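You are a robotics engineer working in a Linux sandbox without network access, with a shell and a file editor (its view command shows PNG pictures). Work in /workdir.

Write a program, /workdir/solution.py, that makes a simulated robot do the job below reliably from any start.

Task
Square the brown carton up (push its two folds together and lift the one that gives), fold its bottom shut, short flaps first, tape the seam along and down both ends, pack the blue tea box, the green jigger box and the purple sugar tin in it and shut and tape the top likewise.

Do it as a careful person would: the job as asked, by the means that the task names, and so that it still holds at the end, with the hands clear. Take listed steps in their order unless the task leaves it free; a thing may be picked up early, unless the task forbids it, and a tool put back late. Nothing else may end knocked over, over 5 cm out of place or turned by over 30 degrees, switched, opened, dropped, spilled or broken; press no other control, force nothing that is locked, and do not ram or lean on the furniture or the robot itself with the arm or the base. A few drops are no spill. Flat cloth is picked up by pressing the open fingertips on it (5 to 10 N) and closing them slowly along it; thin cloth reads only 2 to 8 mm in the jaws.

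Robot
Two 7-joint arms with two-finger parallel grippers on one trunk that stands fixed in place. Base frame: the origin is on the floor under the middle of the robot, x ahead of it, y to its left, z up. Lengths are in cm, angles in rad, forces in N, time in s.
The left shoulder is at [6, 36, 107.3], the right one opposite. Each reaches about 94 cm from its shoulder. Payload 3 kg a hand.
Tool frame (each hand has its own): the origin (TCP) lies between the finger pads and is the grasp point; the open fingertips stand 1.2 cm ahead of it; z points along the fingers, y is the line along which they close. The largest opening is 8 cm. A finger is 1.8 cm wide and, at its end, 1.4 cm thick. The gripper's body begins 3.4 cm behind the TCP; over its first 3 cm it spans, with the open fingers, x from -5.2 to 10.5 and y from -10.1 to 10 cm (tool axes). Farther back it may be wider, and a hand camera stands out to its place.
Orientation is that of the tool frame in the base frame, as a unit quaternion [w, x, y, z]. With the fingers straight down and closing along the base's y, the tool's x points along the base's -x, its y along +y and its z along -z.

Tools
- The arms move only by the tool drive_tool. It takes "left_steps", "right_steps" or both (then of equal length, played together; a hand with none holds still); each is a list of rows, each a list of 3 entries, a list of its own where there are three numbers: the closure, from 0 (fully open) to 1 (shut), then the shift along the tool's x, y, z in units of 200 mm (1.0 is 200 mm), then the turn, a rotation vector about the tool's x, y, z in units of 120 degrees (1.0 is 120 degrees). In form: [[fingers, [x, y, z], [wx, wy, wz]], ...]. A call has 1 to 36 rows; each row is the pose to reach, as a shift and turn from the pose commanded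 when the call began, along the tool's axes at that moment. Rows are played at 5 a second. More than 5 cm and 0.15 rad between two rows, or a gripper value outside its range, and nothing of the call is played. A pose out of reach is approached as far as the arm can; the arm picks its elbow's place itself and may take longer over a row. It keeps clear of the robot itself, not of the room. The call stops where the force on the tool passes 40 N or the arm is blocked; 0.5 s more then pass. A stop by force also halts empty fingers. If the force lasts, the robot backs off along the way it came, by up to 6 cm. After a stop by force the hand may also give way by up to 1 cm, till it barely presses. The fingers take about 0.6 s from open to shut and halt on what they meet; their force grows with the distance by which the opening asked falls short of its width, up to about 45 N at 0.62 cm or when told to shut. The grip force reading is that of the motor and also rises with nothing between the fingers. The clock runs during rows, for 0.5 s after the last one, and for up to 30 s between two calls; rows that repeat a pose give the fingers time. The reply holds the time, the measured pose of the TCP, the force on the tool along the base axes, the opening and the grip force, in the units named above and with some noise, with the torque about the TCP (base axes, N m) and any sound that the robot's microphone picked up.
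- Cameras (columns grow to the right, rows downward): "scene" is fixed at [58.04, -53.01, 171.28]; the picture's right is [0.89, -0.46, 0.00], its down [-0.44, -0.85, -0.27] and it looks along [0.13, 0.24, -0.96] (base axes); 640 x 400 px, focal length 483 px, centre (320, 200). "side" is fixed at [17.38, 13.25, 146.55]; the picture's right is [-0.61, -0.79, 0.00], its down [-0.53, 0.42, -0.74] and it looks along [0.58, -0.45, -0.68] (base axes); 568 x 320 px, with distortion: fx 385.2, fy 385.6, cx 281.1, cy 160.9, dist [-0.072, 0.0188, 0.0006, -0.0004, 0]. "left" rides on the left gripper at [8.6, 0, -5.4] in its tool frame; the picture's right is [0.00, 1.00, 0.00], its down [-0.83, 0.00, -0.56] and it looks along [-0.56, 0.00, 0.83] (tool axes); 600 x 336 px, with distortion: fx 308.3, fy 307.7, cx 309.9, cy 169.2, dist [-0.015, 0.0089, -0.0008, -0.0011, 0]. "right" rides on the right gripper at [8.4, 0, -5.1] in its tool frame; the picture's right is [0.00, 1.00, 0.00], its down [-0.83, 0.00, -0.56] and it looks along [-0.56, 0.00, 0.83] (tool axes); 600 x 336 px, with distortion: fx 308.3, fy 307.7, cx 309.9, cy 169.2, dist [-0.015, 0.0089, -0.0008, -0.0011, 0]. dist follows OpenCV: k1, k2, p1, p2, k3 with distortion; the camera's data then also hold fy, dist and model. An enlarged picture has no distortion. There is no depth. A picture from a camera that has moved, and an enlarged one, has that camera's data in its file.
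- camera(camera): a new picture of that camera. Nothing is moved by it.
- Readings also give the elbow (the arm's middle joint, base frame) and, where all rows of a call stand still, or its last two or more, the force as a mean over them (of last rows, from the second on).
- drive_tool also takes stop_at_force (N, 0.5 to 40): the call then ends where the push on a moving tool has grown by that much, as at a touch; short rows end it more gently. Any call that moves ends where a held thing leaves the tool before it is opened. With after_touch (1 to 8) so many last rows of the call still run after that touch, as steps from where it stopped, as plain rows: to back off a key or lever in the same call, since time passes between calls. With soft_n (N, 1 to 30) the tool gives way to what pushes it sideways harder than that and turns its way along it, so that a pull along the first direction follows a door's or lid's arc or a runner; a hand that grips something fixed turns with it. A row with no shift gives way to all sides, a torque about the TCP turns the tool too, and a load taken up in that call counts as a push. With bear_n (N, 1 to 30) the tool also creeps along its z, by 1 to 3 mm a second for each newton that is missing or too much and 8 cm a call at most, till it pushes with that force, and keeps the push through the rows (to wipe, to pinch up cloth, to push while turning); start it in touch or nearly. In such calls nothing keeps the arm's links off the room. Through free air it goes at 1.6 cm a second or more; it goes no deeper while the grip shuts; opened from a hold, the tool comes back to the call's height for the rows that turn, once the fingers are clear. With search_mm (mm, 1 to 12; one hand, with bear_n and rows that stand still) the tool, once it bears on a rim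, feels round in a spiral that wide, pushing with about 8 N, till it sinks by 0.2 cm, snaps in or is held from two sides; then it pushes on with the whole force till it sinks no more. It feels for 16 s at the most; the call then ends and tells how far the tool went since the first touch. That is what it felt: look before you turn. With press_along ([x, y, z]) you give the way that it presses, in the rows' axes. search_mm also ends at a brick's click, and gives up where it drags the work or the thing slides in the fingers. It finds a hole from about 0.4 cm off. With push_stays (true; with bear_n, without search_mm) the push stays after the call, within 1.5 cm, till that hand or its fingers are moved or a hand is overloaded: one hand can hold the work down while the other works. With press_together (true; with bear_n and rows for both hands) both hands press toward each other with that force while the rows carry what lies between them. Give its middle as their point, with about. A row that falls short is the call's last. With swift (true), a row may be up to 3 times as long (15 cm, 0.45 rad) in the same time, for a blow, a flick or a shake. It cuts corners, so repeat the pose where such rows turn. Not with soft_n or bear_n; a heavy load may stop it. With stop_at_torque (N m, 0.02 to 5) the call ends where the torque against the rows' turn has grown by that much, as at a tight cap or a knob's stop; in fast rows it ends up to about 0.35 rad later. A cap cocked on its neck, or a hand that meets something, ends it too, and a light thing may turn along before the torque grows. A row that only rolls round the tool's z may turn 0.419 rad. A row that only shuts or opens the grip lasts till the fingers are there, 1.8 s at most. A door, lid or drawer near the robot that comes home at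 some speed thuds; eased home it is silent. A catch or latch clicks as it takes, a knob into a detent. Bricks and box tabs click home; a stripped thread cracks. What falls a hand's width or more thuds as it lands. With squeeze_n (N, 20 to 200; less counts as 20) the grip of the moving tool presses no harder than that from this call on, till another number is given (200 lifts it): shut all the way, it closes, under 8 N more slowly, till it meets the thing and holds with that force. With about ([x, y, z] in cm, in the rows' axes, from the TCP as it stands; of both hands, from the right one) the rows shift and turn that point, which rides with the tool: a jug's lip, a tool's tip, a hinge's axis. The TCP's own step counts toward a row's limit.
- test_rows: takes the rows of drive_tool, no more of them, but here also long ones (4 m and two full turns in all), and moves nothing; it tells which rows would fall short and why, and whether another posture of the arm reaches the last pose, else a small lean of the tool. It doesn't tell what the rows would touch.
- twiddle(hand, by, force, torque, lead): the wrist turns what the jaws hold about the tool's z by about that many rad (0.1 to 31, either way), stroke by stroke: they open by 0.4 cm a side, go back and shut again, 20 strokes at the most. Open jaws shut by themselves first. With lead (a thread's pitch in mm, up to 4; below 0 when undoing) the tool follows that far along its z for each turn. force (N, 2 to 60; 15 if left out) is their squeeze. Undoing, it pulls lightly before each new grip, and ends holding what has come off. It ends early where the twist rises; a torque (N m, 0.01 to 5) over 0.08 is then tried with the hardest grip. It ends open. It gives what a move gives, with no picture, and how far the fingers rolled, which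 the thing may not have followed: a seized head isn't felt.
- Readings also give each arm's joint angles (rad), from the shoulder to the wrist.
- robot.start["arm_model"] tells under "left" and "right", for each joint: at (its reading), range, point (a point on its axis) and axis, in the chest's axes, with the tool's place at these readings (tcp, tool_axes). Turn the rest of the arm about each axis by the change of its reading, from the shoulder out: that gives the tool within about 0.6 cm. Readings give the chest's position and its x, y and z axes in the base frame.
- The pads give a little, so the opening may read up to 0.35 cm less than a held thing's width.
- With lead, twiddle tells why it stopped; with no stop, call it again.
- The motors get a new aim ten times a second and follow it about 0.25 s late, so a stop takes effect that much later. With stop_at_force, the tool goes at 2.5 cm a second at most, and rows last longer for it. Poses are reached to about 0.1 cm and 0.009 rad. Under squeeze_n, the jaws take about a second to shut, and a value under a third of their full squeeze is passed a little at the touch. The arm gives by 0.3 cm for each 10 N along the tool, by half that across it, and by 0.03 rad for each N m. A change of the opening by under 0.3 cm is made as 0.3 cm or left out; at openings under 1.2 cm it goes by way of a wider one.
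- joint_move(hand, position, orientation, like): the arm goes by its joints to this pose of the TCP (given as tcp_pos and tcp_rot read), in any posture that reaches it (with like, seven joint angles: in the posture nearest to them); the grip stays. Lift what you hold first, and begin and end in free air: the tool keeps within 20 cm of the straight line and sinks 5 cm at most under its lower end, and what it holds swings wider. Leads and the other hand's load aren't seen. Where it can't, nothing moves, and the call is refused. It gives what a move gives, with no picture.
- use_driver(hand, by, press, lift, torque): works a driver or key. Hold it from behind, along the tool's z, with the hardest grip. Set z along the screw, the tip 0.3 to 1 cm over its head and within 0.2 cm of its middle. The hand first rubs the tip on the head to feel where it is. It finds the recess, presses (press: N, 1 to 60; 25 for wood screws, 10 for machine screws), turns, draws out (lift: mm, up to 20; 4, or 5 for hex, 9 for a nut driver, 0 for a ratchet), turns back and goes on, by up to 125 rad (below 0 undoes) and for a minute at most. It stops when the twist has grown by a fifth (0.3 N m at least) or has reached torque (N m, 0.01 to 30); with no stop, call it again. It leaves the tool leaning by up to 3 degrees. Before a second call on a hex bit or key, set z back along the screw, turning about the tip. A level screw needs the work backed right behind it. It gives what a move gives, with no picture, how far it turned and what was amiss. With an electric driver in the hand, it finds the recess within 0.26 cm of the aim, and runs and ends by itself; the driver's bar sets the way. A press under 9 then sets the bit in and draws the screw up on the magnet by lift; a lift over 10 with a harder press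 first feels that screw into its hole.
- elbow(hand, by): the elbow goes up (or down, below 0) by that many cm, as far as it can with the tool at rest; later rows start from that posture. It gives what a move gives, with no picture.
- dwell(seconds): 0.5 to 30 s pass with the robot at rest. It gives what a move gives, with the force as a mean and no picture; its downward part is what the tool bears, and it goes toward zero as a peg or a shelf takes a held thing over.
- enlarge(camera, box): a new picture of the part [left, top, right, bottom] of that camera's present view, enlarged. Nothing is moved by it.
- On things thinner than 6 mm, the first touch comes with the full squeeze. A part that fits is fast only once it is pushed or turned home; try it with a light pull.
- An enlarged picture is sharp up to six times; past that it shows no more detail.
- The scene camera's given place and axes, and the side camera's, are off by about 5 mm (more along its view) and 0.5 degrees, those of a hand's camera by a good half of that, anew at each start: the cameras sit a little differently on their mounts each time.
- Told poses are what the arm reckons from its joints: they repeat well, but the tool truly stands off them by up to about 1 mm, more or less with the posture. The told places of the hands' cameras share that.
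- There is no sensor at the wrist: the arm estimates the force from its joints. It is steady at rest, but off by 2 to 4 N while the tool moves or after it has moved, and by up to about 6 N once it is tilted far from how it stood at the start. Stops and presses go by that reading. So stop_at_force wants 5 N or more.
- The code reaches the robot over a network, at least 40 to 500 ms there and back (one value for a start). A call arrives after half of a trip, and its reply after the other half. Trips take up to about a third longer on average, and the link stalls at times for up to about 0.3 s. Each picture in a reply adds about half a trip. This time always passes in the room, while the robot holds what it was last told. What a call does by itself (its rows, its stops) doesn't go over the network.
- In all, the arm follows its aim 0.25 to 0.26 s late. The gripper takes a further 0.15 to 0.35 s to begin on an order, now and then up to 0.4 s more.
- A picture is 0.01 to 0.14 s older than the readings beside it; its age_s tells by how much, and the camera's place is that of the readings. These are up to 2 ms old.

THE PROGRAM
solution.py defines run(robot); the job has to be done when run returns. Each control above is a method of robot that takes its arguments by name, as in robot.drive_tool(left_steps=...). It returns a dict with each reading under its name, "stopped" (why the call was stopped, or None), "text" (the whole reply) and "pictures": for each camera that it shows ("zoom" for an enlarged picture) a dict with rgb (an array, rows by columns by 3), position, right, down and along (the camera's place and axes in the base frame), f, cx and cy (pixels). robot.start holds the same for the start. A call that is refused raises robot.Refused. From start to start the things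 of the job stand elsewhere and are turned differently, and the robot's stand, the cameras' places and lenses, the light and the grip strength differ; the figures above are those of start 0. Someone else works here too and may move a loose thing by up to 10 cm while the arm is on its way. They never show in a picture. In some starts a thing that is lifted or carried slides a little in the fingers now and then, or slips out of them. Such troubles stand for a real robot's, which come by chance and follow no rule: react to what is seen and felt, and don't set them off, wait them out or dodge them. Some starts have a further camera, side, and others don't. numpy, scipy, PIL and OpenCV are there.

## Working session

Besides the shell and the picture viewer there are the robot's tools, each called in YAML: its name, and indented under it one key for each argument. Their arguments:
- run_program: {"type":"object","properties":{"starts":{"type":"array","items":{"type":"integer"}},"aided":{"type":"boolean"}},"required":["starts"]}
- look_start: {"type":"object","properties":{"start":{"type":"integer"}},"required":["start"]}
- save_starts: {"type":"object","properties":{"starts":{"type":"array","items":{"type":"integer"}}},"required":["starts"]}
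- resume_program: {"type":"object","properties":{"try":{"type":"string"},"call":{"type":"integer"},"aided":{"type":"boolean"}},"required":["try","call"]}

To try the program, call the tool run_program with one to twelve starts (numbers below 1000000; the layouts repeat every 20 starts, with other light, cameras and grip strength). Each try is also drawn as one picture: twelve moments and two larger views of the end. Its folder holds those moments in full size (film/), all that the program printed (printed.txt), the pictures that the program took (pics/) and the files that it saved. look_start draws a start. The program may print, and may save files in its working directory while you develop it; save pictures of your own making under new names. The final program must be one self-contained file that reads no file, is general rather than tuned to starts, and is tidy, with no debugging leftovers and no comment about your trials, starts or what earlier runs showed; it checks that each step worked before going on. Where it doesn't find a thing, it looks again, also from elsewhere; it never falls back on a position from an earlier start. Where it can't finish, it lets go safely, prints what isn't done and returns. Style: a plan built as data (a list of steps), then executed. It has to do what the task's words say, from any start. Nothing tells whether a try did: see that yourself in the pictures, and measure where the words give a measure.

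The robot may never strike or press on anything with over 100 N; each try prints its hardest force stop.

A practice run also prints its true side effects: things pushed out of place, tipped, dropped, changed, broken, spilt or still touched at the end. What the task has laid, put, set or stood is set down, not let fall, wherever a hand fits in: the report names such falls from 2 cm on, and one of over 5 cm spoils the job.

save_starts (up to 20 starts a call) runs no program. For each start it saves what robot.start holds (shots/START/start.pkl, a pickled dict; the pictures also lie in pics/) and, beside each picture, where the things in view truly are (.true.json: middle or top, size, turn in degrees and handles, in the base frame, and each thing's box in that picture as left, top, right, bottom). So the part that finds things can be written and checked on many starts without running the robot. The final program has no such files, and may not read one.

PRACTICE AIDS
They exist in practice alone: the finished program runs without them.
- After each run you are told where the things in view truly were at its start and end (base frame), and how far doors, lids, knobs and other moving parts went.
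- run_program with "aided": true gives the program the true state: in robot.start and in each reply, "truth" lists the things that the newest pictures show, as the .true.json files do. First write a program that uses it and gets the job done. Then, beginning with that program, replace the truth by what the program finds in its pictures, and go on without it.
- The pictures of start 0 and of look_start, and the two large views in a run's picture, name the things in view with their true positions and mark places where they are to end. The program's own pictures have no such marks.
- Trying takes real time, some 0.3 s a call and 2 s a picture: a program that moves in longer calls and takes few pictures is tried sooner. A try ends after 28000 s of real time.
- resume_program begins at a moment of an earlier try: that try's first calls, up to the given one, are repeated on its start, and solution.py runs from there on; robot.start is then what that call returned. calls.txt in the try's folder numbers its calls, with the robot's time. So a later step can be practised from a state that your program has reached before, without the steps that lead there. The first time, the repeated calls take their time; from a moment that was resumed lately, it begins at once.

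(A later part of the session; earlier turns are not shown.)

```bash
cd /workdir && wc -l prog/*.py
```

```text
  132 prog/a_geom.py
  251 prog/b_rig.py
   37 prog/c_aided.py
  448 prog/c_sight.py
  967 prog/d_job.py
   24 prog/e_run.py
  129 prog/z_dev.py
 1988 total
```

```bash
cd /workdir && sed -n 1,420p prog/d_job.py
```

```text
# ---------------------------------------------------------------- poses of the hands

def clasp(side, middle, across, half, gap, roll):
    """One of two hands whose fingertips press opposite walls, rolled about the line between them."""
    slope = 13 * cosd(roll)
    out = half + gap + TIP * cosd(slope) + TIP_HALF * abs(sind(slope))
    return (middle + side * across * out + rot(across, -roll) @ Z * TIP * sind(slope),
            facing(side, across, slope, 1, roll))


class Flaps:
    """A pair of opposite flaps, one for each hand. Their angle is 0 when upright and 90 when shut."""

    def __init__(self, carton, top, pair):
        self.span, depth = FLAPS[pair]
        self.middle = carton.at(z=top - depth)
        self.across = carton.ex if pair == 'short' else -carton.ey

    def axes(self, side, angle):
        """The hinge, the way along the flap and the normal of its outer face."""
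        out = side * self.across
        return self.middle + out * self.span, Z * cosd(angle) - out * sind(angle), Z * sind(angle) + out * cosd(angle)

    def on_face(self, side, angle, radius, slope, gap=0.0, camera=-1, face=1):
        """Fingertips on the outer face (or the inner one, -1), this far from the hinge."""
        hinge, along, normal = self.axes(side, angle)
        R = facing(side, self.across, slope, camera)
        corner = vec(TIP_HALF * np.clip(-6 * face * (R[:, 0] @ normal), -1, 1), 0, TIP)
        return hinge + along * radius + face * normal * (BOARD / 2 + gap) - R @ corner, R

    def under_finger(self, side, angle, radius, gap=0.0):
        """One fingertip of an open hand on the outer face. The hand is in line with the seam and leans outward,
        so that it fits between the other two flaps."""
        hinge, along, normal = self.axes(side, angle)
        aside = np.cross(Z, self.across)
        lean = rot(aside, side * 20)
        corner = -side * self.across * (4 + TIP_THICK * np.interp(angle, (60, 80), (1, 0))) - Z * TIP
        return hinge + along * radius + normal * (BOARD / 2 + gap) - lean @ corner, lean @ frame(-Z, -aside)

    def on_edge(self, side, angle, slope, gap=0.0):
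        """The sides of the fingers against the flap's end, the fingertips 2 cm below it."""
        hinge, along, normal = self.axes(side, angle)
        R = facing(side, self.across, slope, -1)
        return hinge + along * FLAP_LENGTH + normal * BOARD / 2 + R @ vec(TIP_HALF, 0, 2 - TIP) + side * self.across * gap, R


def by_butt(gun, turn=0, pitch=0, lift=0.0, tilt=0):
    """A hand on the end of the tape gun's handle, which is raised about the nose by the pitch.
    The hand is turned against the gun, and tilts toward its nose."""
    place, length = gun.place, GUN_NOSE[0] - GUN_BUTT[0]
    p = gun.at(GUN_BUTT) + place.ex * length * (1 - cosd(pitch)) + Z * (length * sind(pitch) + lift + 0.3)
    return p, rot(place.ey, -tilt) @ upright(place.yaw + turn)


def clearance(points, blocks):
    """How far the points keep from things (place, size) that stand on the table."""
    gaps = [np.inf]
    for place, size in blocks:
        d = points - place.at(z=size[2] / 2)
        beyond = np.abs(np.column_stack([d @ place.ex, d @ place.ey, d[:, 2]])) - np.array(size) / 2
        gaps.append((np.linalg.norm(np.maximum(beyond, 0), axis=1) + np.minimum(beyond.max(axis=1), 0)).min())
    return min(gaps)


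class Grasp:
    """A way of holding one of the things. Turn is the hand's yaw against the thing's, back its offset from the middle."""

    BODY = np.array([(x, y, -3.4) for x in (-3.2, 0, 3.2) for y in np.linspace(-10, 10, 11)]
                    + [(x, y, -3.4) for x in (-5.2, 6.7, 10.5) for y in (-2.1, 0, 2.1)])

    def __init__(self, name, hand, turn, pitch=0, roll=0, back=0.0, depth=2.2, skew=0, slack=2.4):
        self.name, self.hand, self.turn, self.skew = name, hand, turn, skew
        self.pitch, self.roll, self.back, self.depth = pitch, roll, back, depth
        self.opening = min(8.0, SIZES[name][1] + slack + 0.12 * abs(skew) + 0.1 * abs(roll))
        self.closure = 1 - self.opening / 8

    def pose(self, place, held=False):
        """The hand's pose; once held, the thing has lined up with the pads."""
        yaw = place.yaw + self.turn
        p = place.at(z=SIZES[self.name][2] - self.depth + TIP * cosd(self.pitch) + 0.02 * abs(self.roll)) - heading(yaw) * self.back
        if held:
            return p, upright(yaw, self.pitch)
        return p - heading(yaw + 90) * 0.047 * self.roll, upright(yaw + self.skew, self.pitch, self.roll)

    def clear(self, place, blocks, held=False):
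        """Whether the open hand keeps off the table and the other things."""
        p, R = self.pose(place, held)
        fingers = np.array([(x, side * (self.opening / 2 + out), z) for x in (-TIP_HALF, TIP_HALF) for side in (-1, 1)
                            for out, z in ((0, TIP), (TIP_THICK, TIP), (2.0, -1.0), (2.6, -3.4))])
        body = p + self.BODY @ R.T
        points = np.vstack([body, p + fingers @ R.T])
        return (points[:, 2].min() > TABLE + 0.3 and clearance(points, blocks) > 0.4
                and (held or clearance(body, [(place, SIZES[self.name])]) > 0.3))


def moving_grasps(name):
    """Ways to take a thing wherever it stands, the plainest first."""
    round_thing = name == TIN
    ways = itertools.product(HANDS, range(0, 360, 20 if round_thing else 180), (0,) if round_thing else (0, -11, 11, -22, 22),
                             (0, -10, 10, -20, 20, -30, 30, 40, 48), (0, -9, 9, -17, 17), (0, 1) if round_thing else (0, -2, 2, 3))
    ways = [way for way in ways if not (round_thing and way[5] and way[3] < 30)]

    def awkwardness(way):
        hand, _, skew, pitch, roll, back = way
        return 45 * (hand == 'right') + 2 * abs(skew) + abs(pitch) + 2.5 * abs(roll) + 8 * abs(back)
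    return (Grasp(name, hand, turn, pitch, roll, back, skew=skew)
            for hand, turn, skew, pitch, roll, back in sorted(ways, key=awkwardness))


def touches(name):
    """Ways to put the fingertips on top of a thing."""
    return (Grasp(name, hand, turn, pitch, back=back, depth=0, slack=-3.2)
            for pitch, back in ((0, 0), (12, 0), (24, 0), (24, 0.8), (32, 0.8)) for hand in HANDS for turn in range(0, 360, 15))


def packing_grasps(name):
    """The hand stops at the rim. What goes to the carton's floor is held by its top, and with one end low."""
    if name == TIN:
        ways = [(turn, 0, 0, 0, 0.8) for turn in range(180, 540, 20)]
    elif name == BLUE:
        ways = [(turn, 24, roll, 2.7, 1.4) for roll in (0, -6, 6) for turn in (0, 180)]
    else:
        ways = [(turn, pitch, roll) for pitch in (0, 8, -8, 15, -15) for roll in (0, -6, 6) for turn in (0, 180)]
    return (Grasp(name, 'left', *way, slack=slack) for slack in (2.4, 1.4) for way in ways)


# ---------------------------------------------------------------- the job

class Bench:
    """Where the work is done: as near to the robot as the table's edge allows."""

    def __init__(self, edge):
        self.edge, x = edge, max(66.5, edge + 9)
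        y = np.interp(x, (66.5, 72), (-9, -2))
        self.flat = Place(x, y - 4, -85)          # the flat carton's lower long wall, ex toward the fold that gives
        self.taping = Place(x, min(y, -6), -20)   # the standing carton, ex along its seam
        self.packing = Place(max(66.5, edge + 5), -9, -20)
        first = max(60, edge + 3.2)
        self.shelf = [Place(x, y, yaw) for y in (25, 22)
                      for xs in (np.linspace(first, min(first + 20, 83.7), 3), np.arange(first, 86, 0.5))
                      for yaw in (90, 270) for x in xs]
        self.relay = [Place(x + dx, y, yaw) for y in (0, 4, -4, 8, -8, 12) for dx in (0, -3, 3, 6) for yaw in range(0, 360, 45)]


UPRIGHT, SQUARE, SHUT = (0, 0), (88, 88), (90, 90)


class Job:
    """The steps of the job. Each begins and ends with the hands off the work, and raises Trouble if it fails."""

    def __init__(self, robot):
        self.rig = Rig(robot)
        self.sight = Sight(self.rig)
        self.failures = (Trouble, robot.Refused)
        self.bench = self.carton = self.gun = self.gun_home = self.held = None
        self.form, self.items = FLAT, {}
        self.gun_tilt = self.gun_seat = self.gun_slid = 0

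    @property
    def top(self):
        return self.form.top

    @property
    def headroom(self):
        """A height at which a hand, and a box in it, pass over the carton and the things."""
        return 14 if self.form == FLAT else self.top + 11

    # ---- looking

    def survey(self):
        sight = self.sight
        self.rig.rest()
        sight.edge = sight.search('table\'s edge', sight.table_edge)
        self.bench = Bench(sight.edge)
        self.items = {name: sight.item(sight.pictures, name) or sight.search(name, sight.item, name) for name in SIZES}
        self.carton = sight.flat(sight.pictures) or sight.search('flat carton', sight.flat)

    def close_in(self, approach, place, cm, degrees, what, finder, *arguments):
        """Brings the hands up to a thing and looks again from there, since it may have been moved meanwhile."""
        for _ in range(6):
            approach(place)
            seen = finder(self.sight.look(), *arguments, place)
            if seen and seen.near(place, cm, degrees):
                return seen
            place = seen or self.sight.search(what, finder, *arguments, place)
        raise Trouble('the %s does not stay where it is seen' % what)

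    def close_in_on_carton(self, approach, cm=1.2, degrees=5):
        def to(place):
            self.carton = place
            approach()
        self.carton = self.close_in(to, self.carton, cm, degrees, 'carton', self.sight.carton, self.form)

    def confirm(self, complaint, form, place=None):
        """Checks that the carton has come to this form and place."""
        place = place or self.carton
        if not self.looks_like(form, place):
            self.rig.rest()
            need(self.looks_like(form, place), complaint)
        self.form, self.carton = form, place
        self.carton = self.sight.carton(self.sight.pictures, form, place) or self.sight.search('carton', self.sight.carton, form, place)

    def looks_like(self, form, place):
        """Whether the pictures speak no more for the carton's old form, or for any one flap's old angle."""
        sight, old = self.sight, self.form
        place = sight.carton(sight.look(), form, place) or place
        if isinstance(old, Standing) and old.top == form.top and old != form:
            others = [form.with_flap(pair, k, angle).shape(place) for pair in FLAPS
                      for k, angle in enumerate(getattr(old, pair)) if angle != getattr(form, pair)[k]]
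        else:
            others = [old.shape(sight.carton(sight.pictures, old, self.carton) or self.carton)] * (old != form)
        return all(sight.prefers(sight.pictures, place, form.shape(place), other) > -0.4 for other in others)

    # ---- the three things

    def blocks(self, but):
        """All that stands on the table, but one thing."""
        if self.form == FLAT:
            carton = [(self.carton.shifted(SHORT_PANEL / 2), (32, 23.4, 1.2))]
        else:
            carton = [(self.carton, (31.5, 13, 11.5)), (self.carton, (19, 27, 11.5))]
        return carton + [(place, SIZES[name]) for name, place in self.items.items() if name != but]

    def choose(self, grasps, place, held=False):
        """The first of the grasps that is clear of other things and within reach, also from above."""
        rig = self.rig
        for grasp in grasps:
            arm, pose = rig.arm[grasp.hand], grasp.pose(place, held)
            if (arm.spare(*pose) > 0.5 and grasp.clear(place, self.blocks(grasp.name), held)
                    and all(arm.posture(*rig.above(grasp.hand, *pose, height)) is not None for height in (0, self.headroom))):
                return grasp
        return None

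    def hover(self, hand, p, R, closure, height, over):
        """Brings a hand above a pose, by a way that clears whatever is lower than `over`."""
        rig = self.rig
        now, turned = rig.aim[hand]
        if np.linalg.norm((p - now)[:2]) > 3 or np.linalg.norm(rotvec_of(turned.T @ R)) > 0.3:
            rig.rise([hand], over)
            rig.travel({hand: rig.above(hand, p, R, over)}, closure)
        rig.go(hand, p + Z * height, R, closure)

    def reach_for(self, name, grasps):
        """Brings a hand over a thing, ready for the first of the grasps that will do, and gives that grasp."""
        chosen = []

        def approach(place):
            self.items[name] = place
            grasp = self.choose(itertools.chain(chosen, grasps(name)), place)
            need(grasp, 'no hand can get at the %s' % name)
            chosen[:] = [grasp]
            self.rig.rest([h for h in HANDS if h != grasp.hand])
            self.hover(grasp.hand, *grasp.pose(place), grasp.closure, 5.5, self.headroom)
        self.items[name] = self.close_in(approach, self.items[name], 1.0, 8, name, self.sight.item, name)
        return chosen[0]

    def take(self, name, grasps):
        rig, grasp = self.rig, self.reach_for(name, grasps)
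        p, R = grasp.pose(self.items[name])
        with rig.retracing():
            rig.go(grasp.hand, p + Z * 4, R)
            rig.descend(grasp.hand, p, name)
        rig.jaws(grasp.hand, 1, squeeze_n=20)
        self.held = grasp
        self.check_hold()
        rig.shift(grasp.hand, Z * 3)
        self.check_hold()
        return grasp

    def room(self, name, place):
        """How far a thing would keep from all else, there."""
        length, width, _ = SIZES[name]
        outline = [place.at(x * length, y * width, 1) for x in np.linspace(-0.5, 0.5, 5) for y in (-0.5, 0, 0.5)]
        return clearance(np.array(outline), self.blocks(name))

    def slide(self, name):
        """Slides a thing that no hand can grasp to a freer and nearer place."""
        rig, touch = self.rig, self.reach_for(name, touches)
        place = self.items[name]
        p, R = touch.pose(place)

        def merit(way):
            *passing, last = (Place(*(place.c + way * share)[:2], place.yaw) for share in (0.3, 0.6, 1))
            possible = (all(self.room(name, spot) > 0 for spot in passing) and rig.arm[touch.hand].spare(p + way, R) > 0.5
                        and last.c[0] > self.bench.edge + 3 and last.c[1] < 30)
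            return possible, min(self.room(name, last), 3.5) - 0.1 * last.c[0]
        way = max((heading(yaw) * 6 for yaw in range(0, 360, 15)), key=merit)
        need(merit(way)[0], 'the %s is hemmed in' % name)
        rig.go(touch.hand, p + Z * 2, R)
        rig.drag(touch.hand, p, way, 7)
        rig.rise([touch.hand], 12)
        self.items[name] = self.sight.search(name, self.sight.item, name, Place(*(place.c + way)[:2], place.yaw))

    def move_item(self, name):
        if self.choose(moving_grasps(name), self.items[name]):
            self.take(name, moving_grasps)
            self.set_down()
        else:
            self.slide(name)

    def check_hold(self):
        grasp = self.held
        if not 3.3 < self.rig.width(grasp.hand) < 6.8:
            self.held = None
            self.rig.jaws(grasp.hand, 0)
            raise Trouble('the %s is not in the fingers' % grasp.name)

    def set_down(self):
        """Sets the held thing on a free spot, or else back where it was."""
        rig, grasp = self.rig, self.held
        spot = self.free_spot(grasp)
        place = spot or self.items[grasp.name]
        p, R = grasp.pose(place, held=spot is not None)
        self.hover(grasp.hand, p, R, None, 2.2, self.headroom)
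        self.check_hold()
        rig.go(grasp.hand, p - Z * 0.5, step=0.25, stop_at_force=7)
        rig.jaws(grasp.hand, grasp.closure)
        self.held, self.items[grasp.name] = None, place
        rig.rise([grasp.hand], 12)

    def free_spot(self, grasp):
        """Where the held thing can be set down: on the left for good, or by the right hand for the left one."""
        name = grasp.name
        for spots, room in [(self.bench.shelf, 3.5), (self.bench.shelf, 2.8)] * (grasp.hand == 'left') + [(self.bench.relay, 3.5)]:
            for spot in (spot.shifted(turn=-grasp.turn) for spot in spots):
                if self.room(name, spot) > room and self.choose([grasp], spot, held=True) and self.choose(packing_grasps(name), spot):
                    return spot
        return None

    def aside(self, name):
        place = self.items[name]
        return place.c[1] > 20 and self.choose(packing_grasps(name), place) is not None

    def see_items(self):
        sight = self.sight
        self.rig.rest()
        sight.look()
        self.items = {name: sight.item(sight.pictures, name, place) or sight.search(name, sight.item, name, place)
                      for name, place in self.items.items()}

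    def make_room(self):
        """Sets the three things aside, in a row on the left; what only the right hand reaches is handed on."""
        for _ in range(10):
            if all(map(self.aside, self.items)):
                self.see_items()
            waiting = [name for name in self.items if not self.aside(name)]
            if not waiting:
                return
            ways = [self.choose(moving_grasps(name), self.items[name]) for name in waiting]
            ways = sorted(filter(None, ways), key=lambda g: (g.hand, -self.items[g.name].c[1]))
            self.move_item(ways[0].name if ways else waiting[0])
        raise Trouble('the things are still in the way')

    # ---- the flat carton

    def drag(self):
        """Slides the flat carton toward its place under the fingertips: one hand fetches it, two turn it."""
        rig, goal = self.rig, self.bench.flat.shifted(SHORT_PANEL / 2)
        far = self.carton.shifted(SHORT_PANEL / 2).distance(goal) > 4
        hands, spread = (('right',), 0) if far else (HANDS, 9)
        turn = 0 if far else np.clip(wrap(goal.yaw - self.carton.yaw), -50, 50)

        def pose(hand, share, height):
            out = SIDE[hand] * heading(-90 + turn * (share - 0.5))
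            p = self.carton.shifted(SHORT_PANEL / 2).toward(goal, share).at(z=TIP + height) + out * spread
            return rig.within_reach(hand, p, upright(bearing(out), 0 if far else -12))

        def approach():
            rig.rest([h for h in HANDS if h not in hands])
            rig.rise(hands, 14)
            rig.travel({h: pose(h, 0, 12) for h in hands}, 0.5)
            rig.play({h: [pose(h, 0, 4)] for h in hands})
        self.close_in_on_carton(approach, 2, 8)
        rig.play({h: [pose(h, 0, 1.9)] for h in hands}, step=1.0)
        free = rig.forces()
        rig.play({h: [pose(h, 0, 0.65)] for h in hands}, step=0.25)
        sunk = rig.bear(hands, -Z, free, 9)
        rig.play({h: [pose(h, k, 0.65 - sunk[h]) for k in np.linspace(0, 1, 16)] for h in hands}, step=1.5)
        rig.rise(hands, 20)
        expected = Place(*goal.c[:2], self.carton.yaw + turn).shifted(-SHORT_PANEL / 2)
        self.carton = self.sight.search('flat carton', self.sight.flat, expected)

    def lay_out(self):
        for _ in range(9):
            if self.carton.near(self.bench.flat, 2.5, 7):
                return
            self.drag()
        raise Trouble('the flat carton does not follow the fingers')

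    def fold_pose(self, side, opened, press=0.0, lift=0.0, lean=None, roll=None):
        """A hand at one fold of the carton, whose walls are opened by this angle while it rolls on its lower edge."""
        if roll is None:
            level = bearing((LONG_PANEL + SHORT_PANEL * cosd(opened), SHORT_PANEL * sind(opened)))
            roll = level * np.interp(opened, (12, 50), (0, 1)) + np.interp(opened, (100, 148), (0, 15))
        if side < 0:
            x, z = LONG_PANEL * (0.5 - cosd(roll)), LONG_PANEL * sind(roll)
            lean = np.interp(opened, (30, 110, 148), (0, 28, 39)) if lean is None else lean
        else:
            x, z = LONG_PANEL / 2 + SHORT_PANEL * cosd(opened - roll), SHORT_PANEL * sind(opened - roll)
            lean = np.interp(opened, (30, 110), (0, 10))
        R = rot(self.carton.ey, side * lean) @ frame(-Z, side * self.carton.ex)
        below = np.interp(opened, (15, 50), (0.27 if side < 0 else 0.65, 0.8))
        touch = vec(-TIP_HALF - BOARD * min(1, opened / 50), 0, TIP - below)
        return self.carton.at(x - side * press, 0, BOARD + z + lift) - R @ touch, R

    def squeeze(self, free):
        return np.mean([self.rig.push(h, -SIDE[h] * self.carton.ex, free) for h in HANDS])

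    def square_up(self):
        """Pushes the two folds together, lifts the one that gives and folds the walls on till they stay square."""
        rig = self.rig

        def approach():
            self.lay_out()
            rig.rise(HANDS, 14)
            rig.travel({h: self.fold_pose(SIDE[h], 2, -1.3, 13) for h in HANDS}, 0.35)
            rig.both(self.fold_pose, [(2, -1.3, 4)])
        approach()
```

```bash
cd /workdir && sed -n 420,700p prog/d_job.py
```

```text
        approach()
        self.close_in_on_carton(approach)
        with rig.retracing():
            rig.both(self.fold_pose, [(2, -1.3, 2), (2, -1.3, 1.5)], step=1.0)
            free = rig.forces()
            rig.both(self.fold_pose, [(2, -1.3)], step=0.25)
            need(all(rig.push(h, -Z, free) < 8 for h in HANDS), 'a hand came down on the carton')
            press = 1.0
            for _ in range(4):
                rig.both(self.fold_pose, [(2, press)], step=0.25)
                lack = 33 - self.squeeze(free)
                if abs(lack) < 1.5:
                    break
                press += min(0.6, 0.038 * lack)
            need(lack < 10, 'the folds are not between the fingers')
            rig.both(self.fold_pose, [(a, np.interp(a, (6, 15, 30), (press, 0.9, 0.3))) for a in (*range(3, 13), *range(14, 31, 2))])
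            for angles in np.array_split((*range(33, 133, 3), 134, 136), 9):
                need(self.squeeze(free) < 20, 'the folds do not give')
                rig.both(self.fold_pose, [(a, np.interp(a, (30, 45), (0.3, 0))) for a in angles])
        rig.wait(12)
        rig.both(self.fold_pose, (132, 128, 124, 120))
        rig.both(self.fold_pose, [(120 - 24 * k, 0, 0, np.interp(k, (0, 0.5, 1), (31, 40, 35)), 47.7 - 41.7 * k)
                                  for k in np.linspace(0.1, 1, 10)])
        rig.play({h: [(rig.aim[h][0] + SIDE[h] * self.carton.ex * (3 - SIDE[h]),)] for h in HANDS}, step=0.4)
        rig.play({h: [(rig.aim[h][0] * (1, 1, 0) + SIDE[h] * self.carton.ex * 3 + Z * (TABLE + 25),)] for h in HANDS})
        self.confirm('the carton has not opened', TUBE)

    # ---- the squared carton

    def grip_walls(self, pose, across):
        """Closes both hands, standing 1 cm off, on the walls."""
        rig = self.rig
        free = rig.forces()
        rig.both(pose, [-0.45], step=0.25)
        need(np.mean([rig.push(h, -SIDE[h] * across, free) for h in HANDS]) > 3, 'the carton is not between the hands')

    def stand_up(self):
        """Lifts the tube between the fingertips and stands it with the bottom flaps up."""
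        rig, goal = self.rig, Place(*self.bench.taping.c[:2], self.bench.flat.yaw)

        def pose(side, gap, turned=0, height=HALF_WIDTH):
            place = self.carton.toward(goal, turned / 90)
            middle = place.at(z=height) + rot(place.ex, -turned) @ (1.2 * Z - 1.5 * place.ey)
            return clasp(side, middle, place.ex, HALF_LENGTH, gap, turned - 25)

        def approach():
            rig.rise(HANDS, 25)
            rig.travel({h: (self.carton.at(SIDE[h] * 19, 0, 25), facing(SIDE[h], self.carton.ex, 55, 1)) for h in HANDS}, 0.35)
            rig.both(pose, [(4, 0, 12), (3.5, 0, HALF_WIDTH)])
        self.close_in_on_carton(approach)
        with rig.retracing():
            rig.both(pose, [1.2], step=1.0)
            self.grip_walls(pose, self.carton.ex)
            rig.both(pose, [(-0.45, a, min(15, 10 + a / 6)) for a in range(0, 91, 6)] + [(-0.45, 90, 12.3)], step=2)
        rig.both(pose, [(-0.45, 90, 11.7), (1, 90, 11.7)], step=0.25)
        rig.both(pose, [(5, 90, 13)])
        rig.play({h: [(goal.at(SIDE[h] * 19, 0, 27), facing(SIDE[h], goal.ex, 40, 1))] for h in HANDS})
        self.confirm('the carton does not stand', Standing(BOTTOM_UP, UPRIGHT, UPRIGHT), goal)

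    def flaps(self, pair):
        """The flaps as the hands work on them: those of the top a little off their middles, within easier reach."""
        nearer = (0, 0) if self.top != TOP_UP else (0, -3) if pair == 'short' else (-3.5, 0)
        return Flaps(self.carton.shifted(*nearer), self.top, pair)

    def fold_short_flaps(self, pose, sure, deepest):
        """Folds them far past square and holds them there, so that they spring back to about level.
        Beyond the sure angle a flap may meet what is packed, so each hand goes on only while it finds room."""
        rig, angles = self.rig, dict.fromkeys(HANDS, sure)
        free = rig.forces()
        with rig.retracing():
            rig.both(pose, np.linspace(0, sure, 30))
            for _ in range((deepest - sure) // 4):
                angles = {h: a + 4 * (np.linalg.norm(rig.force(h) - free[h]) < 12) for h, a in angles.items()}
                rig.play({h: [pose(SIDE[h], a)] for h, a in angles.items()})
        rig.wait(15)
        rig.both(pose, range(sure, 30, -10))
        self.draw_back()
        self.confirm('a short flap has not stayed down', self.form._replace(short=SQUARE))

    def fold_bottom_short_flaps(self):
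        def pose(side, angle, gap=0):
            radius = np.interp(angle, (0, 45, 90, 120, 159), (4.5, 3.8, 2.5, 2.7, 4.1))
            return self.flaps('short').under_finger(side, angle, radius, gap)
        self.come_down(lambda side: pose(side, 0, 2), 0)
        self.fold_short_flaps(pose, 141, 153)

    def turn_carton(self):
        """Turns the carton on the table by one of its long flaps, so that the tape gun can follow its seam."""
        rig, goal = self.rig, self.bench.taping

        def pose(share, lift):
            place = self.carton.toward(goal, share)
            return place.at(0, -FLAPS['long'][0], self.top + 4.9 + lift), upright(place.yaw)

        def approach():
            rig.rest(['left'])
            rig.rise(['right'], self.top + 13)
            rig.travel({'right': pose(0, 8)}, 0.5)
            rig.go('right', *pose(0, 4.5))
        self.close_in_on_carton(approach)
        with rig.retracing():
            rig.go('right', *pose(0, 3.5))
            rig.descend('right', pose(0, 0)[0], 'flap')
            rig.jaws('right', 1, 5, squeeze_n=20)
            need(0.1 < rig.width('right') < 0.8, 'the flap is not in the fingers')
            rig.play({'right': [pose(k, 0.1) for k in np.linspace(0, 1, 14)]})
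        rig.jaws('right', 0.5, 4)
        rig.go('right', *pose(1, 8))
        self.carton = self.sight.search('carton', self.sight.carton, self.form, goal)
        need(self.carton.near(goal, 2.5, 7), 'the carton has not turned along')

    def come_down(self, pose, closure):
        """Brings both hands over the carton's flaps and then down to their first poses."""
        rig = self.rig

        def approach():
            rig.rise(HANDS, self.top + 11)
            rig.travel({h: rig.above(h, *pose(SIDE[h]), self.top + 11) for h in HANDS}, closure)
        self.close_in_on_carton(approach)
        rig.play({h: [rig.above(h, *pose(SIDE[h]), self.top + 9.5), pose(SIDE[h])] for h in HANDS}, step=2.5)

    def draw_back(self):
        """Takes both hands up over the flaps and apart."""
        rig = self.rig
        rig.rise(HANDS, self.top + 11)
        rig.play({h: [(rig.aim[h][0] - SIDE[h] * 9 * Y,)] for h in HANDS})

    def fold_top_short_flaps(self):
        """Pushes them up by their ends, since a push from below would lift the carton, and then folds them in."""
        def at_end(side, angle, gap=0):
            return self.flaps('short').on_edge(side, angle, np.interp(angle, (-50, -10), (88, 75)), gap)

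        def on_face(side, angle):
            return self.flaps('short').on_face(side, angle, np.interp(angle, (0, 45, 90, 130, 159), (4.6, 4, 3, 2.8, 3.2)), 72)
        self.come_down(lambda side: at_end(side, -70, 1.5), 0.7)
        self.rig.both(at_end, range(-70, -9, 5))
        self.fold_short_flaps(on_face, 124, 156)

    def on_long_flap(self, side, angle, gap=0):
        radius, slope = np.interp(angle, (0, 45, 90), (5.3, 4.5, 3.1)), np.interp(angle, (0, 60), (72, 50))
        return self.flaps('long').on_face(side, angle, radius, slope, gap)

    def press_long_flaps(self, hands):
        rig, free = self.rig, self.rig.forces()
        for first in (0, 35, 70):
            rig.both(self.on_long_flap, range(first, min(first + 31, 96), 5), hands)
            need(all(np.linalg.norm(rig.force(h) - free[h]) < 25 for h in hands), 'a long flap is jammed')

    def leave_long_flaps(self, resting):
        self.rig.wait(10)
        self.rig.both(self.on_long_flap, range(90, 20, -10))
        self.draw_back()
        self.confirm('a long flap has not stayed folded', self.form._replace(long=(resting, resting)))

    def fold_bottom_long_flaps(self):
        self.come_down(lambda side: self.on_long_flap(side, 0, 2), 0.1)
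        with self.rig.retracing():
            self.press_long_flaps(HANDS)
        self.leave_long_flaps(53)

    def fold_top_long_flaps(self):
        """The near short flap stands too high over the tin, so the left hand holds it down till the first long flap
        lies over it. While one hand folds, the other one bears on the carton, which would slide away."""
        rig = self.rig

        def on_near_end(lift):
            return Flaps(self.carton.shifted(-6.8), self.top, 'long').on_face(-1, 90, 2.0, 70, lift - 0.4)

        def at_end(side, angle=-92, gap=3):
            return self.flaps('long').on_edge(side, angle, np.interp(angle, (-50, -20), (52, 75)), gap)

        def fold(hand):
            rig.both(at_end, [(angle, 0) for angle in range(-92, -9, 4)], [hand])
            self.press_long_flaps([hand])
        self.come_down(lambda side: at_end(side) if side > 0 else on_near_end(4), 0.55)
        free = rig.forces()
        with rig.retracing():
            rig.go('left', *on_near_end(-0.3), step=0.4)
            rig.bear(['left'], -Z, free, 15)
            fold('right')
            rig.bear(['right'], -Z, free, 14)
            rig.play({'left': [on_near_end(6), rig.above('left', *at_end(-1), self.top + 7), at_end(-1)]}, step=2.5)
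            fold('left')
        self.leave_long_flaps(39)

    def carry(self, goal, form, roll, along=0.0):
        """Lifts the carton between the fingertips, rolls it by this angle on the way, and sets it down."""
        rig = self.rig
        first, last = (5.85 if top == TOP_UP else 11.0 for top in (self.top, form.top))

        def pose(side, gap, share=0, height=first, rolled=None):
            place = self.carton.toward(goal, share)
            return clasp(side, place.at(along, 0, height), -place.ey, HALF_WIDTH, gap, roll * (share - 1) if rolled is None else rolled)

        def over(place, hand, height, slope):
            return place.at(along, -SIDE[hand] * 16, height), facing(SIDE[hand], -place.ey, slope, 1)

        def approach():
            rig.rise(HANDS, self.top + 13)
            rig.travel({h: over(self.carton, h, self.top + 13, 60) for h in HANDS}, 0.35)
            rig.both(pose, [(8, 0, self.top + 7 - a / 45, -a) for a in range(0, roll + 1, 30)] + [4])
        self.close_in_on_carton(approach)
        with rig.retracing():
            rig.both(pose, [1.2], step=1.0)
            self.grip_walls(pose, -self.carton.ey)
            rig.both(pose, [(-0.45, k, 15.5 if roll else last + 0.4) for k in np.linspace(0, 1, 25)] + [(-0.45, 1, last + 0.65)], step=2)
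        rig.both(pose, [(-0.45, 1, last), (1, 1, last)], step=0.25)
        rig.both(pose, [(5, 1, last + 2.2)])
        rig.play({h: [over(goal, h, form.top + 13, 50)] for h in HANDS})
        self.confirm('the carton does not stand as it should', form, goal)

    def turn_over(self):
        self.carry(self.bench.packing, Standing(TOP_UP, UPRIGHT, UPRIGHT), 180)

    def move_carton(self, purpose):
        goal = getattr(self.bench, purpose)
        if not self.carton.near(goal, 2.5, 6):
            self.carry(goal, self.form, 0, -4)

    def splay_flaps(self, pair, bend):
        """Bends two top flaps outward till they stay out, so that a hand can come down to the rim."""
        rig = self.rig

        def pose(side, angle, gap=0):
            slope = np.interp(angle, (0, 90), (84, 88) if pair == 'short' and side > 0 else (72, 85))
            radius = np.interp(angle, (0, 60, 90, 140), (5, 4.4, 3.5, 3))
            return self.flaps(pair).on_face(side, -angle, radius, slope, gap, face=-1)
        self.come_down(lambda side: pose(side, 0, 0.8), 0.7 if pair == 'short' else 0.5)
        with rig.retracing():
            rig.both(pose, range(0, bend + 1, 5))
        rig.wait(10)
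        rig.both(pose, range(bend - 10, 25, -10))
        self.draw_back()
        self.confirm('a %s flap has not stayed out' % pair, self.form._replace(**{pair: (-0.58 * bend,) * 2}))

    def packed(self, name):
        return self.sight.inside(self.sight.look(), name, self.carton) > 7

    def pack(self, name, along):
        """Sets a thing into the carton, this far along the seam from its middle."""
        rig = self.rig
        rig.rest(['right'])
        if not self.packed(name):
            self.items[name] = self.sight.search(name, self.sight.item, name, self.items[name])
            for _ in range(3):
                if not self.choose(packing_grasps(name), self.items[name]):
                    self.move_item(name)
            self.lower_in(self.take(name, packing_grasps), along)
            need(self.packed(name), 'the %s is not in the carton' % name)
        del self.items[name]

    def lower_in(self, grasp, along):
        rig = self.rig

        def pose(height):
            yaw = self.carton.yaw + (180 if grasp.name == TIN else 90)
            return self.carton.at(along, 0, self.top + height) - heading(yaw) * 0.6 * grasp.back, upright(yaw)

        def approach():
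            rig.rise(['left'], self.top + 11)
            rig.travel({'left': pose(11)})
            self.check_hold()
        self.close_in_on_carton(approach)
        with rig.retracing():
            rig.go('left', *pose(6))
            rig.go('left', *pose(-3.65), step=0.5, stop_at_force=10)
            need(rig.pose('left')[0][2] < TABLE + self.top - 1, 'the %s does not go into the carton' % grasp.name)
        width = rig.width('left')
        rig.jaws('left', 1 - (width + 0.15) / 8, 5)
        rig.jaws('left', 1 - (width + 0.9) / 8)
        self.held = None
        rig.rise(['left'], self.top + 9)

    # ---- the tape

    def gun_pose(self, point, where, axes):
        """The right hand's pose that brings a point of the gun to this place, with the gun's axes so."""
        R = axes * (-1, 1, -1) @ rot(Y, self.gun_tilt)
        return where + axes @ (GUN_GRASP - point) - R[:, 2] * self.gun_slid, R

    def gun_grasp(self, gun):
```

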